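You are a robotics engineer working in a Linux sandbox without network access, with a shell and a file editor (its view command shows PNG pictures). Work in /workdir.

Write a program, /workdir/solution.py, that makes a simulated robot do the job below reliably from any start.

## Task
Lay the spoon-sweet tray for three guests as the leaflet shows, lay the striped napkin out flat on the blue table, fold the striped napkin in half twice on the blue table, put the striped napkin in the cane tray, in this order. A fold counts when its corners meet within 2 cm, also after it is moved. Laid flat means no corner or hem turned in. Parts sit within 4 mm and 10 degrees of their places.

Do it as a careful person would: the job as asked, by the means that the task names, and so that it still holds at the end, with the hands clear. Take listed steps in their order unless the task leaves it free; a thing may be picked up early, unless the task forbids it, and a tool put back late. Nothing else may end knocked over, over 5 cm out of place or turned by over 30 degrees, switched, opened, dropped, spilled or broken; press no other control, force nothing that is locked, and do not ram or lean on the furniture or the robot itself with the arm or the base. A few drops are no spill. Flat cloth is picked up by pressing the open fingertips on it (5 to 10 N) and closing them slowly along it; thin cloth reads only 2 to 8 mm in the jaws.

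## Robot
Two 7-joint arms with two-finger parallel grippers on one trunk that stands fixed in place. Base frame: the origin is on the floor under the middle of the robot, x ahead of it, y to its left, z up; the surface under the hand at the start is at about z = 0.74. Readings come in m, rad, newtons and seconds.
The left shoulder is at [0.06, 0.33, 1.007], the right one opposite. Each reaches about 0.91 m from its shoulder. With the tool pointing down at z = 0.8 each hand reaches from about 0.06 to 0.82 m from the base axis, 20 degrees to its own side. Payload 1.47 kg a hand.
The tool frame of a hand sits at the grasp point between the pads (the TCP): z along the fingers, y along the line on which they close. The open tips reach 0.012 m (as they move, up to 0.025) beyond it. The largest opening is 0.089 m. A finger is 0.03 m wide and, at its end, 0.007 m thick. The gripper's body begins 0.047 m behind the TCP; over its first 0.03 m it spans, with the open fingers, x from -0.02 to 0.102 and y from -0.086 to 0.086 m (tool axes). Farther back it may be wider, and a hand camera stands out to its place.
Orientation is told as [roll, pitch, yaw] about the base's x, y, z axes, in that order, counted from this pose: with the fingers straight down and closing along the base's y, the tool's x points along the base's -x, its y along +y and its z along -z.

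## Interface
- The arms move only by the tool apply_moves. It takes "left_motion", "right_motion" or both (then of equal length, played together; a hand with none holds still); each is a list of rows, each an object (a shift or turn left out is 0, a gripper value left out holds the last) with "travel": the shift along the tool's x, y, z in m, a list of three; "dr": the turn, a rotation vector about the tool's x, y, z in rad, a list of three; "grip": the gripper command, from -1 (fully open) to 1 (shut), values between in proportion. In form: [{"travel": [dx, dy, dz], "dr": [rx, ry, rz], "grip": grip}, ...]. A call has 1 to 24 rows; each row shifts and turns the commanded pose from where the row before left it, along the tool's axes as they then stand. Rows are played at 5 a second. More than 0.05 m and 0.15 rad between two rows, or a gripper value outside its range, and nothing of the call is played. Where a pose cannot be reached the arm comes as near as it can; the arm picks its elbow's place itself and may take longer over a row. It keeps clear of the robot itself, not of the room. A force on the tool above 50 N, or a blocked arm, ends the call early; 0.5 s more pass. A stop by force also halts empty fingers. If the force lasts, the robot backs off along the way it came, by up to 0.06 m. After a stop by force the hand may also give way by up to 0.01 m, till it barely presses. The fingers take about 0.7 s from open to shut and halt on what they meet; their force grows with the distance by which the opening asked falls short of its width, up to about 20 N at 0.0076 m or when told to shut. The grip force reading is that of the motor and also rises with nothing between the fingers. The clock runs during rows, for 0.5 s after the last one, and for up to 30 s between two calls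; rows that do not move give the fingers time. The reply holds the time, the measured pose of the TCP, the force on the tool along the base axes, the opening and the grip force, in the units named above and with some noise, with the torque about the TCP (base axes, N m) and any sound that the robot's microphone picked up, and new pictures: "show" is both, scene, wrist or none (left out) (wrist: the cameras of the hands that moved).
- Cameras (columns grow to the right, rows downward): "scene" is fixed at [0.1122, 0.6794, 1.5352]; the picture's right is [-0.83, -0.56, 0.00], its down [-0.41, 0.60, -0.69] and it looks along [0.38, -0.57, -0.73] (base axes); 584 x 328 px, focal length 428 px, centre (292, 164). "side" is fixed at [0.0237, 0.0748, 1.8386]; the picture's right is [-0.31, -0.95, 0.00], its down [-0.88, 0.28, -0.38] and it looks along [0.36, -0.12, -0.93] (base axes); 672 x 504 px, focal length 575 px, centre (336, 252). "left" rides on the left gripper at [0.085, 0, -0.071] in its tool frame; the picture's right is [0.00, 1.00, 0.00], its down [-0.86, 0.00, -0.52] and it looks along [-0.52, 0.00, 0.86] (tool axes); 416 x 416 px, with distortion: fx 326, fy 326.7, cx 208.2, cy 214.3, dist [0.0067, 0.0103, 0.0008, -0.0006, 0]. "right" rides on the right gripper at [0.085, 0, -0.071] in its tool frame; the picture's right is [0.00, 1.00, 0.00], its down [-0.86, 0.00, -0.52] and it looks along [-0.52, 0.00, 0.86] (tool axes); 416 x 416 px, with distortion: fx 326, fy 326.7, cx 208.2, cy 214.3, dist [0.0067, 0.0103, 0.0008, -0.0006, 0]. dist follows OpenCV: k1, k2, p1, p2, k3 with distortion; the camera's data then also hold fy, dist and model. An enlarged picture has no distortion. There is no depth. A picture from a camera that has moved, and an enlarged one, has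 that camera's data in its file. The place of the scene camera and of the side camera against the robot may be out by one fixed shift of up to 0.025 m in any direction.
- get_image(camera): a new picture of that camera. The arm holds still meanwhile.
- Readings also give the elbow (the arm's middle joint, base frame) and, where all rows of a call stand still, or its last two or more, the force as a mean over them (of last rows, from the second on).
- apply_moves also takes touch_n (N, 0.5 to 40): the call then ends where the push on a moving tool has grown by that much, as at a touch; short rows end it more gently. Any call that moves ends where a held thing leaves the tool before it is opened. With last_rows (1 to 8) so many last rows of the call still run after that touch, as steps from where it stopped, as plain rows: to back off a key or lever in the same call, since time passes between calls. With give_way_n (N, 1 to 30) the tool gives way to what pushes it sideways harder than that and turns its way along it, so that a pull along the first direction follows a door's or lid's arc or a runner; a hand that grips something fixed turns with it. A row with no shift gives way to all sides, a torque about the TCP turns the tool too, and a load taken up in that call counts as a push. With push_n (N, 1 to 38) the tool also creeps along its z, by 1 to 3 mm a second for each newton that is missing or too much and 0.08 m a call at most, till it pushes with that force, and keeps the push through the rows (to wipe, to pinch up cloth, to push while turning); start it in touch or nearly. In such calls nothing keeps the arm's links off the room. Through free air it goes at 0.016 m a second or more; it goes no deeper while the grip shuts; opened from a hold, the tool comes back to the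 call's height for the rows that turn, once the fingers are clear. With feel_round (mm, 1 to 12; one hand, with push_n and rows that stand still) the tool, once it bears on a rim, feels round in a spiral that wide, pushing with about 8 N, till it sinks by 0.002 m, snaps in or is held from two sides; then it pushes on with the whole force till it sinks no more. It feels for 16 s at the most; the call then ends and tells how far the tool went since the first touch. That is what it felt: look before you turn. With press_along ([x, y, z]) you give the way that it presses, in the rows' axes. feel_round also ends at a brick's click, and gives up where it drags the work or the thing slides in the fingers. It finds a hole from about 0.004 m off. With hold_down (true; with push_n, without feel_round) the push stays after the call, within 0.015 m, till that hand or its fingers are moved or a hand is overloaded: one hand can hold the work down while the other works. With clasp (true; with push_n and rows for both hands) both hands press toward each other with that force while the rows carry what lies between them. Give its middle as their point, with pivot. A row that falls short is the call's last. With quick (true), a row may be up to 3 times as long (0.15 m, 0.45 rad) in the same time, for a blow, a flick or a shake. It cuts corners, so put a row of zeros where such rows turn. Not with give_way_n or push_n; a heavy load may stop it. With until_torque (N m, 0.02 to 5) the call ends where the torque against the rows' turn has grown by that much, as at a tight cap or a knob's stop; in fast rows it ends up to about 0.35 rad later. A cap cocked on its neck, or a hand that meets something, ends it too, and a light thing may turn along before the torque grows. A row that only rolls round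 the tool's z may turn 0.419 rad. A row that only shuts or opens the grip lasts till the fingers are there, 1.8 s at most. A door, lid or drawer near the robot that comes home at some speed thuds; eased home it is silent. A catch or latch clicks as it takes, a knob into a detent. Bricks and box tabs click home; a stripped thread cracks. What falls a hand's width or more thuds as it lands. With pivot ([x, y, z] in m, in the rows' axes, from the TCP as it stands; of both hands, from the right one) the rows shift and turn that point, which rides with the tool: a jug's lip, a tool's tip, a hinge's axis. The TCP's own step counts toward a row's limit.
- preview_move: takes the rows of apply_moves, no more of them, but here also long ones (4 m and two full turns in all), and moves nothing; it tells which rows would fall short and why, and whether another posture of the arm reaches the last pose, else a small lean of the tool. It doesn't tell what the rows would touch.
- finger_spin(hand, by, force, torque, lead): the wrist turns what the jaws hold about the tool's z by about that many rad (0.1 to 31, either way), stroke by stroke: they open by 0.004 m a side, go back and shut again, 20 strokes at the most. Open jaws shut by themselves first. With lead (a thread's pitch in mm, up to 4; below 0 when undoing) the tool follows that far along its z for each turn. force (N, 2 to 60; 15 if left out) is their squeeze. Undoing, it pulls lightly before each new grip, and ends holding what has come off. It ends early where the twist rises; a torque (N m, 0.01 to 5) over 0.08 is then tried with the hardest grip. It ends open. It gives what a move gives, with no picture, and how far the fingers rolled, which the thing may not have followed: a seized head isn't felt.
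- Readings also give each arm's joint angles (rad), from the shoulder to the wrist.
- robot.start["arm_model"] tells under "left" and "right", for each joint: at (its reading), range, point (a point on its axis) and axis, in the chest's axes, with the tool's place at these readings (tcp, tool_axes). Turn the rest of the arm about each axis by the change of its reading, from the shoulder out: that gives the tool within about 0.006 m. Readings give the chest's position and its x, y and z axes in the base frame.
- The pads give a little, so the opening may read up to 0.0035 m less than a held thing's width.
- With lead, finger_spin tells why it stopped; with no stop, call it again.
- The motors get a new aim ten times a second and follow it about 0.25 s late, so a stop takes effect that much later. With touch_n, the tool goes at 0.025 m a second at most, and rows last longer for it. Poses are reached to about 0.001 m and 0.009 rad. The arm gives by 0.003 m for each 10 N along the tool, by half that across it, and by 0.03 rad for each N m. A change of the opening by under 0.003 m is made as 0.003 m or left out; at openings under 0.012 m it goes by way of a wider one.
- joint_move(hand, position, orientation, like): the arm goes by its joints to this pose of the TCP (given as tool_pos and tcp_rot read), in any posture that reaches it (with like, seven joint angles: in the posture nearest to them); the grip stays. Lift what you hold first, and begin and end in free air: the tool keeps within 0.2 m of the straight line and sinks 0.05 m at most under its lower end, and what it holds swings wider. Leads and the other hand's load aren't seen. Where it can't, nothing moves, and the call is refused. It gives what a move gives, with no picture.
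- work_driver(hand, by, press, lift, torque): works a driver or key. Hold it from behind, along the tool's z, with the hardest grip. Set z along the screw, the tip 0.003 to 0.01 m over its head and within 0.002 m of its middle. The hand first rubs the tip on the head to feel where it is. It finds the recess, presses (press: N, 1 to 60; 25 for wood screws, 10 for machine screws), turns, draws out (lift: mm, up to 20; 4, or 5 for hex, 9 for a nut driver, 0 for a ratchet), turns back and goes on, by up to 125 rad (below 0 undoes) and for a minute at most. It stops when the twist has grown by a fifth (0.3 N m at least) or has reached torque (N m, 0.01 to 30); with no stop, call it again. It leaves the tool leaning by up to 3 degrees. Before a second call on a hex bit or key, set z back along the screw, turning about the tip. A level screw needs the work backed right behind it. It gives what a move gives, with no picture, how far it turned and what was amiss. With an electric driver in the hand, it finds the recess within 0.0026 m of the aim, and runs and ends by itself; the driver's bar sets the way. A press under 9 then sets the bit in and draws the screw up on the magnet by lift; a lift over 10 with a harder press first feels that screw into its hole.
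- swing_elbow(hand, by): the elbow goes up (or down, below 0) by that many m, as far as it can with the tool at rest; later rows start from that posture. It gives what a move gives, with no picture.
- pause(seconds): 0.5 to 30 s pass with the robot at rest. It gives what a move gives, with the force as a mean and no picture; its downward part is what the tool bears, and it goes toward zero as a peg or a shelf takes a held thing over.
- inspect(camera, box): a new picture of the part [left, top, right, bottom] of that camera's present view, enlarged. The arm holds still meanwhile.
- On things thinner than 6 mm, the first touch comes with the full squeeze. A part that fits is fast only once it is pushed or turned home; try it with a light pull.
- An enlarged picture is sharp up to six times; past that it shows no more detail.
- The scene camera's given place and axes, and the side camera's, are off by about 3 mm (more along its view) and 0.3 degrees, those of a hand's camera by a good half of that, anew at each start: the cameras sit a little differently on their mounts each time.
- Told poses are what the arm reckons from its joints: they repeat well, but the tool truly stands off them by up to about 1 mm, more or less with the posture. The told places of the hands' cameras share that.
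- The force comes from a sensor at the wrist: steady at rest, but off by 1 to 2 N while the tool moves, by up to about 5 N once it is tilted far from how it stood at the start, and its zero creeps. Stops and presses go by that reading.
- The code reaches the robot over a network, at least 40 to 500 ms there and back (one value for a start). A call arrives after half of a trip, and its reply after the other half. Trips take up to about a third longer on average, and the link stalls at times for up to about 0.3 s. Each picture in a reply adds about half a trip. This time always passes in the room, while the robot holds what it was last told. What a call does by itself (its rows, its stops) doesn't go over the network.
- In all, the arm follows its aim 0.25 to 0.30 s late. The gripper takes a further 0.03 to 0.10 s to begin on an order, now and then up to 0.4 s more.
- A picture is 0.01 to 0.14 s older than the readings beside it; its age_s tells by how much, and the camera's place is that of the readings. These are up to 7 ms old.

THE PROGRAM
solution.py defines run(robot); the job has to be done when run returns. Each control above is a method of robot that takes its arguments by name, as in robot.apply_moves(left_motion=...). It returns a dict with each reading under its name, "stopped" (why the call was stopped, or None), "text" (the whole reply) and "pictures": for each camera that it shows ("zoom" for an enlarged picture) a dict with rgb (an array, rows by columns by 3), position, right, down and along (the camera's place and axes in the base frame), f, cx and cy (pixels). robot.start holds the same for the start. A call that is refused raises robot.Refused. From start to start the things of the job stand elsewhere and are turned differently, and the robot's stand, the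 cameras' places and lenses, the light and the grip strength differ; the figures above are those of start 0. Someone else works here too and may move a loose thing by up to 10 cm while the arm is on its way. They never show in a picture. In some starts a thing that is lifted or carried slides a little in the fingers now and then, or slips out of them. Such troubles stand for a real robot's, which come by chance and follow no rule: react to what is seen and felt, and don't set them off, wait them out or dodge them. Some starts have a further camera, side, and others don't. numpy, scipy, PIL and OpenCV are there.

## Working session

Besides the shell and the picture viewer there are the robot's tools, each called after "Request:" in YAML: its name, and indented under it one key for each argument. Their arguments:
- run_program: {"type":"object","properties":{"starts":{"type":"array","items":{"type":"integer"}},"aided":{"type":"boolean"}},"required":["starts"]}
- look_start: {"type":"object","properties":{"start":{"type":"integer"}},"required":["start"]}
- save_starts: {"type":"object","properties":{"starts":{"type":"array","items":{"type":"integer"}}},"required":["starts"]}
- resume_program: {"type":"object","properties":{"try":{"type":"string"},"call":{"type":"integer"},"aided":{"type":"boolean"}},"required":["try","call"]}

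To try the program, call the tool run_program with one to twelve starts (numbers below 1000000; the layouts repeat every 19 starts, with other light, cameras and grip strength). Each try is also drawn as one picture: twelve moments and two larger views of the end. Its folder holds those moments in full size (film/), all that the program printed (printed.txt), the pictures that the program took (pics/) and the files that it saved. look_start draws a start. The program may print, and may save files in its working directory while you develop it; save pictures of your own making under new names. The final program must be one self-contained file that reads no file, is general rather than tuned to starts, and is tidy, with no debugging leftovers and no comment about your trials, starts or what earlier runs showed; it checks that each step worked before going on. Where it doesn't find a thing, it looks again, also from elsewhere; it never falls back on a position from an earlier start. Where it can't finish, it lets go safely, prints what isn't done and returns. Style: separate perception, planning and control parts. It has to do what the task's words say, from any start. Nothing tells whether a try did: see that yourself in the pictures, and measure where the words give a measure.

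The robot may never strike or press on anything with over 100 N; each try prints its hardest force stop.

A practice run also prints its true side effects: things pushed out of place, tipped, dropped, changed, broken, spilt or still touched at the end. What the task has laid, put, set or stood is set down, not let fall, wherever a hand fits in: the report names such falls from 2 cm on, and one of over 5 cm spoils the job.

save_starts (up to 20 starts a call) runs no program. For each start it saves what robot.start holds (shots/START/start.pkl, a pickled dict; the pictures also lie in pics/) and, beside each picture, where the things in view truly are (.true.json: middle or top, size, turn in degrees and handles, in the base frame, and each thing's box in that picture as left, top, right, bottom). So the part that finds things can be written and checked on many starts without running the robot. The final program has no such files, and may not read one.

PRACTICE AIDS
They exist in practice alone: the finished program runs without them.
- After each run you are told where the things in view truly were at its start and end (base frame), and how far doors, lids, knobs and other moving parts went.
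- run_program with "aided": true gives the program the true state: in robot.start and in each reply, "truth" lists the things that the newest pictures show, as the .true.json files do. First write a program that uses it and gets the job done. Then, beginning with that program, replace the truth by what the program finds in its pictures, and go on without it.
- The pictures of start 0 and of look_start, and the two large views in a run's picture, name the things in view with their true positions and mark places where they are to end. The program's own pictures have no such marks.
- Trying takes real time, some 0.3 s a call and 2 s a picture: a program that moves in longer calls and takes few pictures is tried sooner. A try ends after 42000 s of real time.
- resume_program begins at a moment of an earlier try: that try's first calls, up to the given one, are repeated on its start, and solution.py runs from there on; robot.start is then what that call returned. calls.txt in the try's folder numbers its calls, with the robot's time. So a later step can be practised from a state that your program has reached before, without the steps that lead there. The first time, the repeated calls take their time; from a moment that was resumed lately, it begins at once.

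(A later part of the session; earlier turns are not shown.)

```bash
cd /workdir/dev; ls; wc -l p*.py; ls /workdir | head -30
```

```text
_var.py
base.py
best.pk
build.py
cam.py
cl.py
corn.pk
cs.sh
debug.py
e1.py
e2.py
e3.py
e4.py
ed.py
f.sh
flat.pk
layouts.pk
lib.py
m1.py
m2.py
m3.py
m4.py
m5.py
m6.py
m7.py
m8.py
maps.py
mk.sh
mk2.py
mock.py
mont.py
moves.py
n1.py
n2.py
n3.py
old
ortho.py
p1_geometry.py
p2_perception.py
p2b_napkin.py
p3_planning.py
p3b_napkin.py
p4_control.py
p5_tray.py
p6_napkin.py
p9_run.py
pk.py
raw.py
s.py
snaps.py
state_157.pk
state_220.pk
state_221.pk
state_271.pk
state_p304.pk
sum.sh
t1.py
t10.py
t100.py
t101.py
t11.py
t12.py
t13.py
t14.py
t15.py
t16.py
t17.py
t18.py
t19.py
t2.py
t20.py
t21.py
t22.py
t22b.py
t23.py
t24.py
t25.py
t26.py
t27.py
t28.py
t29.py
t3.py
t30.py
t31.py
t32.py
t33.py
t34.py
t35.py
t36.py
t37.py
t38.py
t39.py
t4.py
t40.py
t41.py
t42.py
t43.py
t44.py
t45.py
t46.py
t47.py
t48.py
t49.py
t5.py
t50.py
t51.py
t52.py
t6.py
t60.py
t61.py
t62.py
t63.py
t64.py
t65.py
t66.py
t67.py
t68.py
t69.py
t7.py
t70.py
t71.py
t72.py
t73.py
t74.py
t75.py
t76.py
t77.py
t78.py
t79.py
t8.py
t80.py
t81.py
t82.py
t83.py
t84.py
t85.py
t86.py
t87.py
t88.out
t88.py
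t89.py
t9.py
t90.py
t91.py
t92.py
t93.py
t94.py
t95.py
t96.py
t97.py
t98.py
t99.py
tickets
tines.pk
x_measure.py
x_survey.py
xa.py
xb.py
xc.py
xd.py
xe.py
xf.py
xg.py
xh.py
xj.py
xk.py
xl.py
xlib.py
xlib2.py
xloop.py
xn.py
xp.py
xr.py
xr2.py
xs.py
xs2.py
xt.py
xv.py
xw.py
   168 p1_geometry.py
   525 p2_perception.py
   179 p2b_napkin.py
   183 p3_planning.py
   542 p3b_napkin.py
   237 p4_control.py
   364 p5_tray.py
   386 p6_napkin.py
    15 p9_run.py
     7 pk.py
  2606 total
dev
layouts.pk
pics
runs
shots
solution.py
start0
v
```

```bash
cd /workdir/dev; cat p6_napkin.py
```

```text
ROUNDS = 110


class NapkinFolder:
    """Spreads the napkin, folds it twice and lays it in the cane tray."""

    def __init__(self, bench, check_tray):
        self.bench, self.arms, self.scene, self.check_tray = bench, bench.arms, bench.scene, check_tray
        self.site = self.pivot = self.basket_home = self.basket_aside = self.doubted = None
        self.shunned, self.wiped, self.spines = [], [], []
        self.last_share, self.may_turn, self.flipped = None, True, False
        self.stalls = self.nearly_flat = self.vain_wipes = 0

    def tidy_away(self):
        self.plan_room()
        try:
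            self.fold_and_stow()
        finally:
            persist("the cane tray is not back in its place", self.slide_basket, self.basket_home)

    def fold_and_stow(self):
        """Goes on from each shape that looks right, and back to spreading from any other."""
        for _ in range(ROUNDS):
            self.make_room()
            cloth, folds = self.view(), len(self.spines)
            try:
                if not cloth.lies_folded(folds, 0.002 * (folds == 0 and self.nearly_flat > 12)):
                    (self.give_up_folds if folds else self.flatten)(cloth)
                elif folds < 2:
                    (self.fold_across if folds else self.fold)(cloth)
                else:
                    return self.stow(cloth)
            except Setback as setback:
                note('SETBACK', setback)
                continue
        raise Trouble("the napkin is not " + ("laid flat and folded", "folded twice", "in the cane tray")[len(self.spines)])

    def give_up_folds(self, cloth):
        """Slides a napkin that is folded amiss back from the table's edge, to be spread again by its open corners."""
        self.shunned = [corner for spine in self.spines for corner in cloth.corners_toward(spine)]
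        self.spines, self.stalls, self.may_turn = [], 0, True
        stops = [xy for xy in lane(self.scene.table)[::-1] if xy[1] > cloth.centre[1] + 0.03]
        if stops:
            self.slide(cloth, [(xy, 0.0) for xy in (*stops, folding_place(self.site))])

    def others(self):
        return [solid for solid in self.scene.solids() if solid is not self.scene.basket]

    def plan_room(self):
        """Chooses where the napkin is to lie, and where the cane tray is to stand for the time being."""
        bench, scene = self.bench, self.scene
        bench.take_turn("right")
        bench.calibrate("right", scene.basket)
        self.site, self.basket_home = plan_site(scene.table, self.others()), scene.basket.xy.copy()
        note('SITE', self.site.xy, self.site.yaw)
        self.pivot = plan_pivot(self.site, self.others())
        self.basket_aside = scene.basket.xy + plan_shift(scene.basket, self.site, self.pivot, scene.table, self.others())

    def make_room(self):
        if dist(self.scene.basket.xy, self.basket_aside) > 0.016:
            persist("the cane tray is in the napkin's way", self.slide_basket, self.basket_aside)

    def find_basket(self):
        bench, scene = self.bench, self.scene
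        bench.take_turn("right")
        bench.travel("right", overview_pose("right", scene.basket.xy, 0.33), MAX_OPENING)
        view = bench.look("right")
        if not scene.refresh(view, scene.basket):
            bench.survey()
            raise Setback("the cane tray is not where it was")
        return view

    def slide_basket(self, goal):
        arms, bench = self.arms, self.bench
        for _ in range(3):
            stripes, basket = stripes_in(self.find_basket(), self.scene), self.scene.basket
            shift = goal - basket.xy
            if np.linalg.norm(shift) < 0.012:
                return
            grasp = rim_grasp(basket, shift, self.others(), stripes)
            bench.travel("right", grasp.at_height(0.08), 0.022)
            arms.go("right", grasp.at_height(0.055))
            if arms.go("right", grasp, touch_n=5) == "done":
                arms.set_opening(["right"], 0.0, rows=4)
                note('RIM', arms.opening("right"), shift)
                if arms.opening("right") > 0.003:
                    arms.go("right", arms.pose("right").moved(shift), speed=0.1)
                    basket.xy = basket.xy + arms.pose("right").xy - grasp.xy
                arms.set_opening(["right"], 0.016)
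            arms.go("right", arms.pose("right").at_height(0.09))
        raise Setback("it does not follow the hand")

    def view(self):
        """Looks down on the napkin, from other places again until all of it is in the picture."""
        bench, scene = self.bench, self.scene
        for turn in (0.0, 0.0, 0.7, -0.7, 0.0):
            bench.take_turn("right")
            bench.travel("right", overview_pose("right", scene.napkin, 0.46, turn), MAX_OPENING)
            self.arms.unwind("right")
            cloth = Cloth([bench.look("right")], Grid.around(scene.napkin, 0.3, 0.001), scene)
            if cloth.found:
                scene.napkin = cloth.centre
            else:
                bench.survey()
            if cloth.whole:
                note('CLOTH', cloth, self.arms.robot.n)
                return cloth
        raise Trouble("the napkin is not to be seen in full")

    def touch_down(self, hand):
        """Lowers the fingertips until they touch close over the table."""
        for _ in range(3):
            self.arms.go(hand, self.arms.pose(hand).at_height(0.015), speed=0.02, touch_n=2)
            if self.arms.pose(hand).height < TIP_LENGTH + 0.007:
                return
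        if self.arms.pose(hand).height > TIP_LENGTH + 0.013 and self.arms.opening(hand) > 0.03:
            self.rise([hand for hand in HANDS if self.arms.pose(hand).height < 0.1])
            self.bench.survey()
            raise Setback("the fingers met something")

    def work_jaws(self, shifts, opening, push, rows):
        """Opens or shuts jaws that press on the table, while the hands shift over it."""
        arms = self.arms
        for hand in shifts:
            self.touch_down(hand)
        ramps = {hand: np.linspace(grip_command(arms.opening(hand)), grip_command(opening), rows + 1)[1:] for hand in shifts}
        steps = {hand: [*(shift @ arms.pose(hand).R[:2, :2] / rows).tolist(), 0.0] for hand, shift in shifts.items()}
        arms.play({hand: [STILL] * int(push / 5 + 1) + [{"grip": float(grip), "travel": steps[hand]} for grip in ramp]
                   for hand, ramp in ramps.items()}, push_n=push)

    def come_over(self, cloth, poses, opening):
        """Brings the hands close over poses on the cloth, if it still lies as it was seen."""
        hands = sorted(poses, reverse=True)
        for hand in hands:
            self.bench.travel(hand, poses[hand].at_height(0.13 if reach_margin(hand, poses[hand]) > 0.02 else 0.075), opening)
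        if cloth and not cloth.same_as(self.doubted) and not cloth.agrees_with(self.bench.look(hands[0]), self.scene):
            self.doubted = cloth
            raise Setback("it was moved")
        self.doubted = None
        self.arms.follow({hand: [poses[hand].at_height(0.042)] for hand in hands}, speed=0.12)

    def pinch_up(self, cloth, carry):
        """Pinches the cloth where a carry begins."""
        arms, hands, style = self.arms, list(carry.pinches), next(iter(carry.pinches.values())).style
        self.come_over(cloth, {hand: carry.start_pose(hand) for hand in hands}, style.opening)
        self.work_jaws({hand: pinch.shift for hand, pinch in carry.pinches.items()}, 0.0, style.push, round(style.opening / 0.005))
        if arms.readings["stopped"]:
            arms.set_opening(hands, 0.0, rows=3, push_n=style.push)
        note('PINCH', *['%s%.1f' % (hand[0], 1000 * arms.opening(hand)) for hand in hands], carry.margin, style)
        if min(arms.opening(hand) for hand in hands) < 0.0006:
            self.undo_pinches(carry)
            raise Setback("the jaws missed it")

    def undo_pinches(self, carry, wider=0.0):
        """Opens the jaws on the table, so that the cloth between the fingers lies flat again."""
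        opening = next(iter(carry.pinches.values())).style.opening
        shifts = {hand: pinch.shift_to_open(hand, self.arms.pose(hand), wider) for hand, pinch in carry.pinches.items()}
        self.work_jaws(shifts, opening + wider, 3, 7)
        self.rise(shifts)

    def rise(self, hands):
        self.arms.follow({hand: [self.arms.pose(hand).moved(up=0.07)] for hand in hands}, speed=0.15)

    def trace(self, carry, lines, speed=0.15):
        self.arms.follow_through(carry.poses(lines), speed)

    def stretch(self, carry):
        """Draws the hands apart until the hem between them is taut, and gives the span at which it just is not."""
        arms = self.arms
        arms.follow(carry.poses(carry.down[:1]), speed=0.012, touch_n=2)
        tips = [arms.pose(hand).p + TIP_LENGTH * arms.pose(hand).R[:, 2] for hand in HANDS]
        taut = (arms.force("right") - arms.force("left")) @ unit(tips[0] - tips[1]) / 2
        note('SPAN', carry.up[-1].span, dist(*tips), taut)
        return dist(*tips) - 0.003 - 0.001 * np.clip(taut, 0, 10)

    def flatten(self, cloth):
        """Wipes over a flaw in a napkin that is nearly flat, for as long as that helps. A flaw that outlasts
        wiping and spreading is tucked under, so the napkin is turned over. Any other napkin is spread."""
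        flaw, solids = cloth.flaw(), self.scene.solids()
        if cloth.share > 0.94 and cloth.has_size(0, slack=0.012) and DEEPEST_FLAWS[0] <= flaw.depth < 0.04:
            self.nearly_flat += 1
            wipe = plan_wipe(flaw, solids)
            if wipe.margin > 0 and all(dist(flaw.xy, old.xy) > 0.04 or flaw.depth < old.depth - 0.0025 for old in self.wiped):
                return self.wipe(cloth, flaw, wipe)
            self.vain_wipes += 1
            flip = self.vain_wipes > (flaw.depth < 0.011) and plan_flip(cloth, flaw, self.site, solids)
            if flip and flip.margin > -0.002:
                return self.flip(cloth, flip)
        self.spread(cloth)

    def flip(self, cloth, carry):
        """Lays the napkin with its free hem upside down, for the next spreading to take it by that hem."""
        note('FLIP', carry.down[-1], carry.margin)
        self.pinch_up(cloth, carry)
        self.trace(carry, carry.up + carry.down)
        self.undo_pinches(carry)
        self.scene.napkin, self.shunned, self.wiped = self.site.xy, [carry.down[2].end(hand) for hand in HANDS], []
        self.last_share, self.vain_wipes, self.may_turn, self.flipped = 0.4, 0, False, True

    def wipe(self, cloth, flaw, wipe):
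        arms, hand = self.arms, wipe.hand
        note('WIPE', hand, flaw, wipe.margin)
        self.bench.take_turn(hand)
        self.come_over(cloth, {hand: wipe.poses[0]}, WIPE_OPENINGS[0])
        self.touch_down(hand)
        rows = [dict(row_between(a, b), grip=grip_command(opening))
                for a, b, opening in zip(wipe.poses, wipe.poses[1:], WIPE_OPENINGS[1:])]
        arms.play({hand: [STILL] * 4 + rows}, push_n=5)
        self.rise([hand])
        self.wiped.append(flaw)

    def slide(self, cloth, stops):
        """Presses on the napkin and takes it through stops, each a place and the turn up to there."""
        stroke = plan_sliding([(cloth.centre, 0.0), *stops], self.scene.table, self.scene.solids())
        arms, hand = self.arms, stroke.hand
        note('TURN', hand, stops[-1][1], stroke.margin)
        if stroke.margin < -0.005:
            return
        self.bench.take_turn(hand)
        self.come_over(cloth, {hand: stroke.poses[0]}, PRESS_OPENING)
        arms.raise_elbow(hand)
        self.touch_down(hand)
        arms.play({hand: [STILL] * 3}, push_n=4)
        first = arms.pose(hand)
        arms.go(hand, *(pose.at_height(first.height) for pose in stroke.poses[1:]), speed=0.08, push_n=4)
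        goal, turn = arms.pose(hand).xy, arms.pose(hand).yaw - first.yaw
        self.rise([hand])
        self.shunned = [goal + turn2(turn) @ (spot - cloth.centre) for spot in self.shunned]
        self.scene.napkin, self.spines = goal, [spine + turn for spine in self.spines]

    def turn(self, cloth, angle, goal):
        self.slide(cloth, [*turning_at(self.pivot, angle), (goal, angle)])

    def spread(self, cloth):
        """Lays the napkin out by two of its tips, or else by one. Where that brings no gain, the pinch is varied."""
        first = self.last_share is None
        self.shunned, self.wiped = self.shunned + [flaw.xy for flaw in self.wiped[-1:]], []
        self.stalls = 0 if first or cloth.share > min(self.last_share + 0.06, 0.85) else self.stalls + 1
        self.last_share = cloth.share
        style, carry = OTHER_STYLES[(self.stalls - 1) % len(OTHER_STYLES)] if self.stalls else PLAIN, None
        stuck, self.flipped = self.flipped or self.stalls > 0 or cloth.share > 0.85 and not cloth.has_size(0), False
        setting = stuck, style, self.site, self.scene.table, self.scene.solids()
        if not first and self.stalls % 4 != 3 and cloth.share > 0.32:
            carry, turn = choose_spreading(cloth, self.shunned, *setting)
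            askew, off_site = abs(turn) > 0.3, dist(cloth.centre, self.site.xy) > 0.012
            turning = askew and self.may_turn and cloth.share < 0.94 or (askew or off_site) and not carry and cloth.share > 0.7
            self.may_turn = not turning
            if turning:
                self.turn(cloth, turn, self.site.xy)
                cloth = self.view()
                carry, _ = choose_spreading(cloth, self.shunned, *setting)
        if carry:
            self.pinch_up(cloth, carry)
            self.shunned = [carry.down[-1].end(hand) for hand in HANDS]
            self.trace(carry, carry.up, 0.18)
            span = self.stretch(carry)
            self.trace(carry, [replace(line, span=span) for line in carry.down])
        else:
            tip = choose_tug(cloth, self.shunned, first)
            carry = plan_tug(cloth, tip, style, 0.3 if self.stalls > 1 or self.shunned else 0.0, self.site, self.scene.solids())
            note('TUG', tip, carry.down[0], carry.margin)
            self.pinch_up(cloth, carry)
            self.shunned = []
            self.trace(carry, carry.up + carry.down, 0.15)
        self.undo_pinches(carry, WIDER_TO_SPREAD)
        self.scene.napkin = self.site.xy

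    def fold(self, cloth):
        carry = plan_fold(cloth, self.site, self.scene.table, self.scene.solids())
        if carry.margin < -0.008:
            return self.turn(cloth, wrap(self.site.yaw - cloth.box().yaw, np.pi / 2), self.site.xy)
        self.check_tray()
        note('FOLD', carry.up[0], carry.down[-1], carry.margin)
        self.pinch_up(cloth, carry)
        self.trace(carry, carry.up + carry.down, 0.12)
        self.let_go_of_spine()
        self.spines, self.scene.napkin = [carry.down[-1].yaw], carry.down[-1].moved(-0.05, 0).middle
        self.shunned, self.wiped, self.last_share, self.vain_wipes = [], [], 1.0, 0

    def let_go_of_spine(self):
        arms = self.arms
        arms.set_opening(HANDS, 0.012 + max(map(arms.opening, HANDS)), rows=3)
        arms.follow({hand: [pose.at(pose.p - 0.035 * pose.R[:, 2]), pose.at(pose.p - 0.05 * pose.R[:, 2] + 0.06 * UP)]
                     for hand, pose in zip(HANDS, map(arms.pose, HANDS))}, speed=0.1)
        arms.set_opening(HANDS, 0.04)

    def fold_across(self, cloth):
        """A pinch on the table is not sure of both layers. So the jaws take one end by its faces, and lay it on the other."""
        length = dist(*cloth.corners_toward(self.spines[0] + np.pi))
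        handle = self.take(cloth, lambda cloth: end_handle(cloth, self.spines[0], length))
        self.arms.follow_through({"right": plan_turnover(handle, length)}, 0.08)
        self.let_go_of_corner()
        self.spines = [handle.inward - np.pi / 2, handle.inward + np.pi]
        self.scene.napkin = handle.xy + turn2(handle.inward) @ (0.75 * length, -0.04)

    def stow(self, cloth):
        def handle_of(cloth):
            return corner_handle(cloth, self.spines)

        scene = self.scene
        if plan_stowing(scene.basket, self.others()).margin < 0.02:
            self.push_out(cloth, handle_of)
            persist("the cane tray is out of reach", self.slide_basket, toward_home(scene.basket, self.basket_home, scene.napkin))
            cloth = self.view()
        self.arms.follow_through({"right": plan_hoisting(self.take(cloth, handle_of))}, 0.1)
        self.lay_in_basket()
        stripes = stripes_in(self.find_basket(), scene)
        note('SNAP stowed', self.arms.robot.n, stripes and (stripes.kind.half, self.scene.basket.inward(stripes.xy)))
        if not lies_stowed(stripes, scene.basket):
            self.fetch()
            raise Setback("it does not lie folded in the cane tray")

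    def push_out(self, cloth, handle_of):
        """Slides the folded napkin until a handle of it juts out over the table's edge, and gives that as it then lies."""
        table, ahead, edge = self.scene.table, heading(SCOOP_YAW), scooping_place(self.scene.table)
        for _ in range(5):
            if not cloth.fits_box(len(self.spines)):
                break
            handle = handle_of(cloth)
            turn, seen = wrap(SCOOP_YAW - handle.inward), edge - (edge_error(cloth.view, table, edge), 0.0)
            overhang = (seen[0] - handle.xy[0]) / ahead[0]
            note('OVERHANG', overhang, seen, handle.xy, turn)
            if abs(overhang - handle.overhang) < 0.0045 and abs(turn) < 0.1 and dist(handle.xy + overhang * ahead, seen) < 0.012:
                return replace(handle, overhang=overhang)
            stops = [(xy, 0.0) for xy in lane(table) if xy[1] < cloth.centre[1]] or turning_at(cloth.centre, turn * (abs(turn) > 0.5))
            self.slide(cloth, [*stops, (seen - handle.overhang * ahead + turn2(turn) @ (cloth.centre - handle.xy), turn)])
            cloth = self.view()
        raise Setback("it does not lie ready at the table's edge")

    def take(self, cloth, handle_of):
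        """Takes all layers of a handle by their faces, and gives the handle as it lay."""
        arms = self.arms
        for _ in range(3):
            handle = self.push_out(cloth, handle_of)
            poses = plan_scoop(handle)
            self.bench.travel("right", poses[0], SCOOP_OPENING)
            if arms.go("right", *poses[1:3], speed=0.08) == "done" and arms.go("right", *poses[3:], speed=0.03) == "done":
                self.work_upper_finger(0.0, 9)
                note('SCOOP %.1f' % (1000 * arms.opening("right")))
                if arms.opening("right") > 0.0015:
                    return handle
                self.let_go_of_corner()
            else:
                arms.go("right", poses[1].at_height(arms.pose("right").height), poses[0], speed=0.08)
            cloth = self.view()
        self.give_up_folds(cloth)
        raise Setback("the jaws missed it")

    def work_upper_finger(self, opening, rows):
        """Opens or shuts the right hand's leaning jaws with the lower fingertip staying where it is."""
        arms = self.arms
        openings, lower = np.linspace(arms.opening("right"), opening, rows + 1), -np.sign(arms.pose("right").R[2, 1])
        tips = np.array([(0.0, lower * width / 2, tip_length(width)) for width in openings])
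        arms.play({"right": [{"travel": (before - after).tolist(), "grip": grip_command(width)}
                             for before, after, width in zip(tips, tips[1:], openings[1:])] + [STILL] * 2})

    def let_go_of_corner(self):
        self.work_upper_finger(0.018, 3)
        pose = self.arms.pose("right")
        self.arms.go("right", *(pose.moved(-back * unit(pose.lean), up) for back, up in ((0.022, 0.012), (0.05, 0.03), (0.06, 0.08))), speed=0.06)

    def lay_in_basket(self):
        arms, scene = self.arms, self.scene
        yaw = bearing(scene.basket.xy - SHOULDER["right"][:2]) + 1.3
        arms.go("right", viewing_pose(lifted(scene.basket.xy, 0), 0.38, yaw, CAMERA_PITCH), speed=0.12)
        pose = arms.pose("right")
        hanging = Thing(Kind("napkin", (0.1, 0.025), 0.0, HANGING_DIAGONAL + 0.03), pose.xy, pose.yaw, pose.height - HANGING_DIAGONAL - 0.03)
        scene.refresh(self.bench.look("right"), scene.basket, [hanging], least_shift=0.004)
        stroke = plan_stowing(scene.basket, self.others())
        note('STOW', stroke.poses[-1], stroke.margin)
        arms.follow_through({"right": [stroke.poses[0].at_height(max(stroke.poses[0].height, pose.height)), *stroke.poses]}, 0.1)
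        self.let_go_of_corner()

    def fetch(self):
        """Takes the napkin back to its site, if it lies on the cane tray."""
        self.spines = []
        self.make_room()
        stripes = stripes_in(self.find_basket(), self.scene)
        if stripes:
            carry = plan_fetching(stripes, self.scene.basket, self.site, self.others())
            persist("the napkin is not folded", self.pinch_up, None, carry)
            self.trace(carry, carry.up + carry.down)
            self.undo_pinches(carry)
            self.scene.napkin = self.site.xy
```

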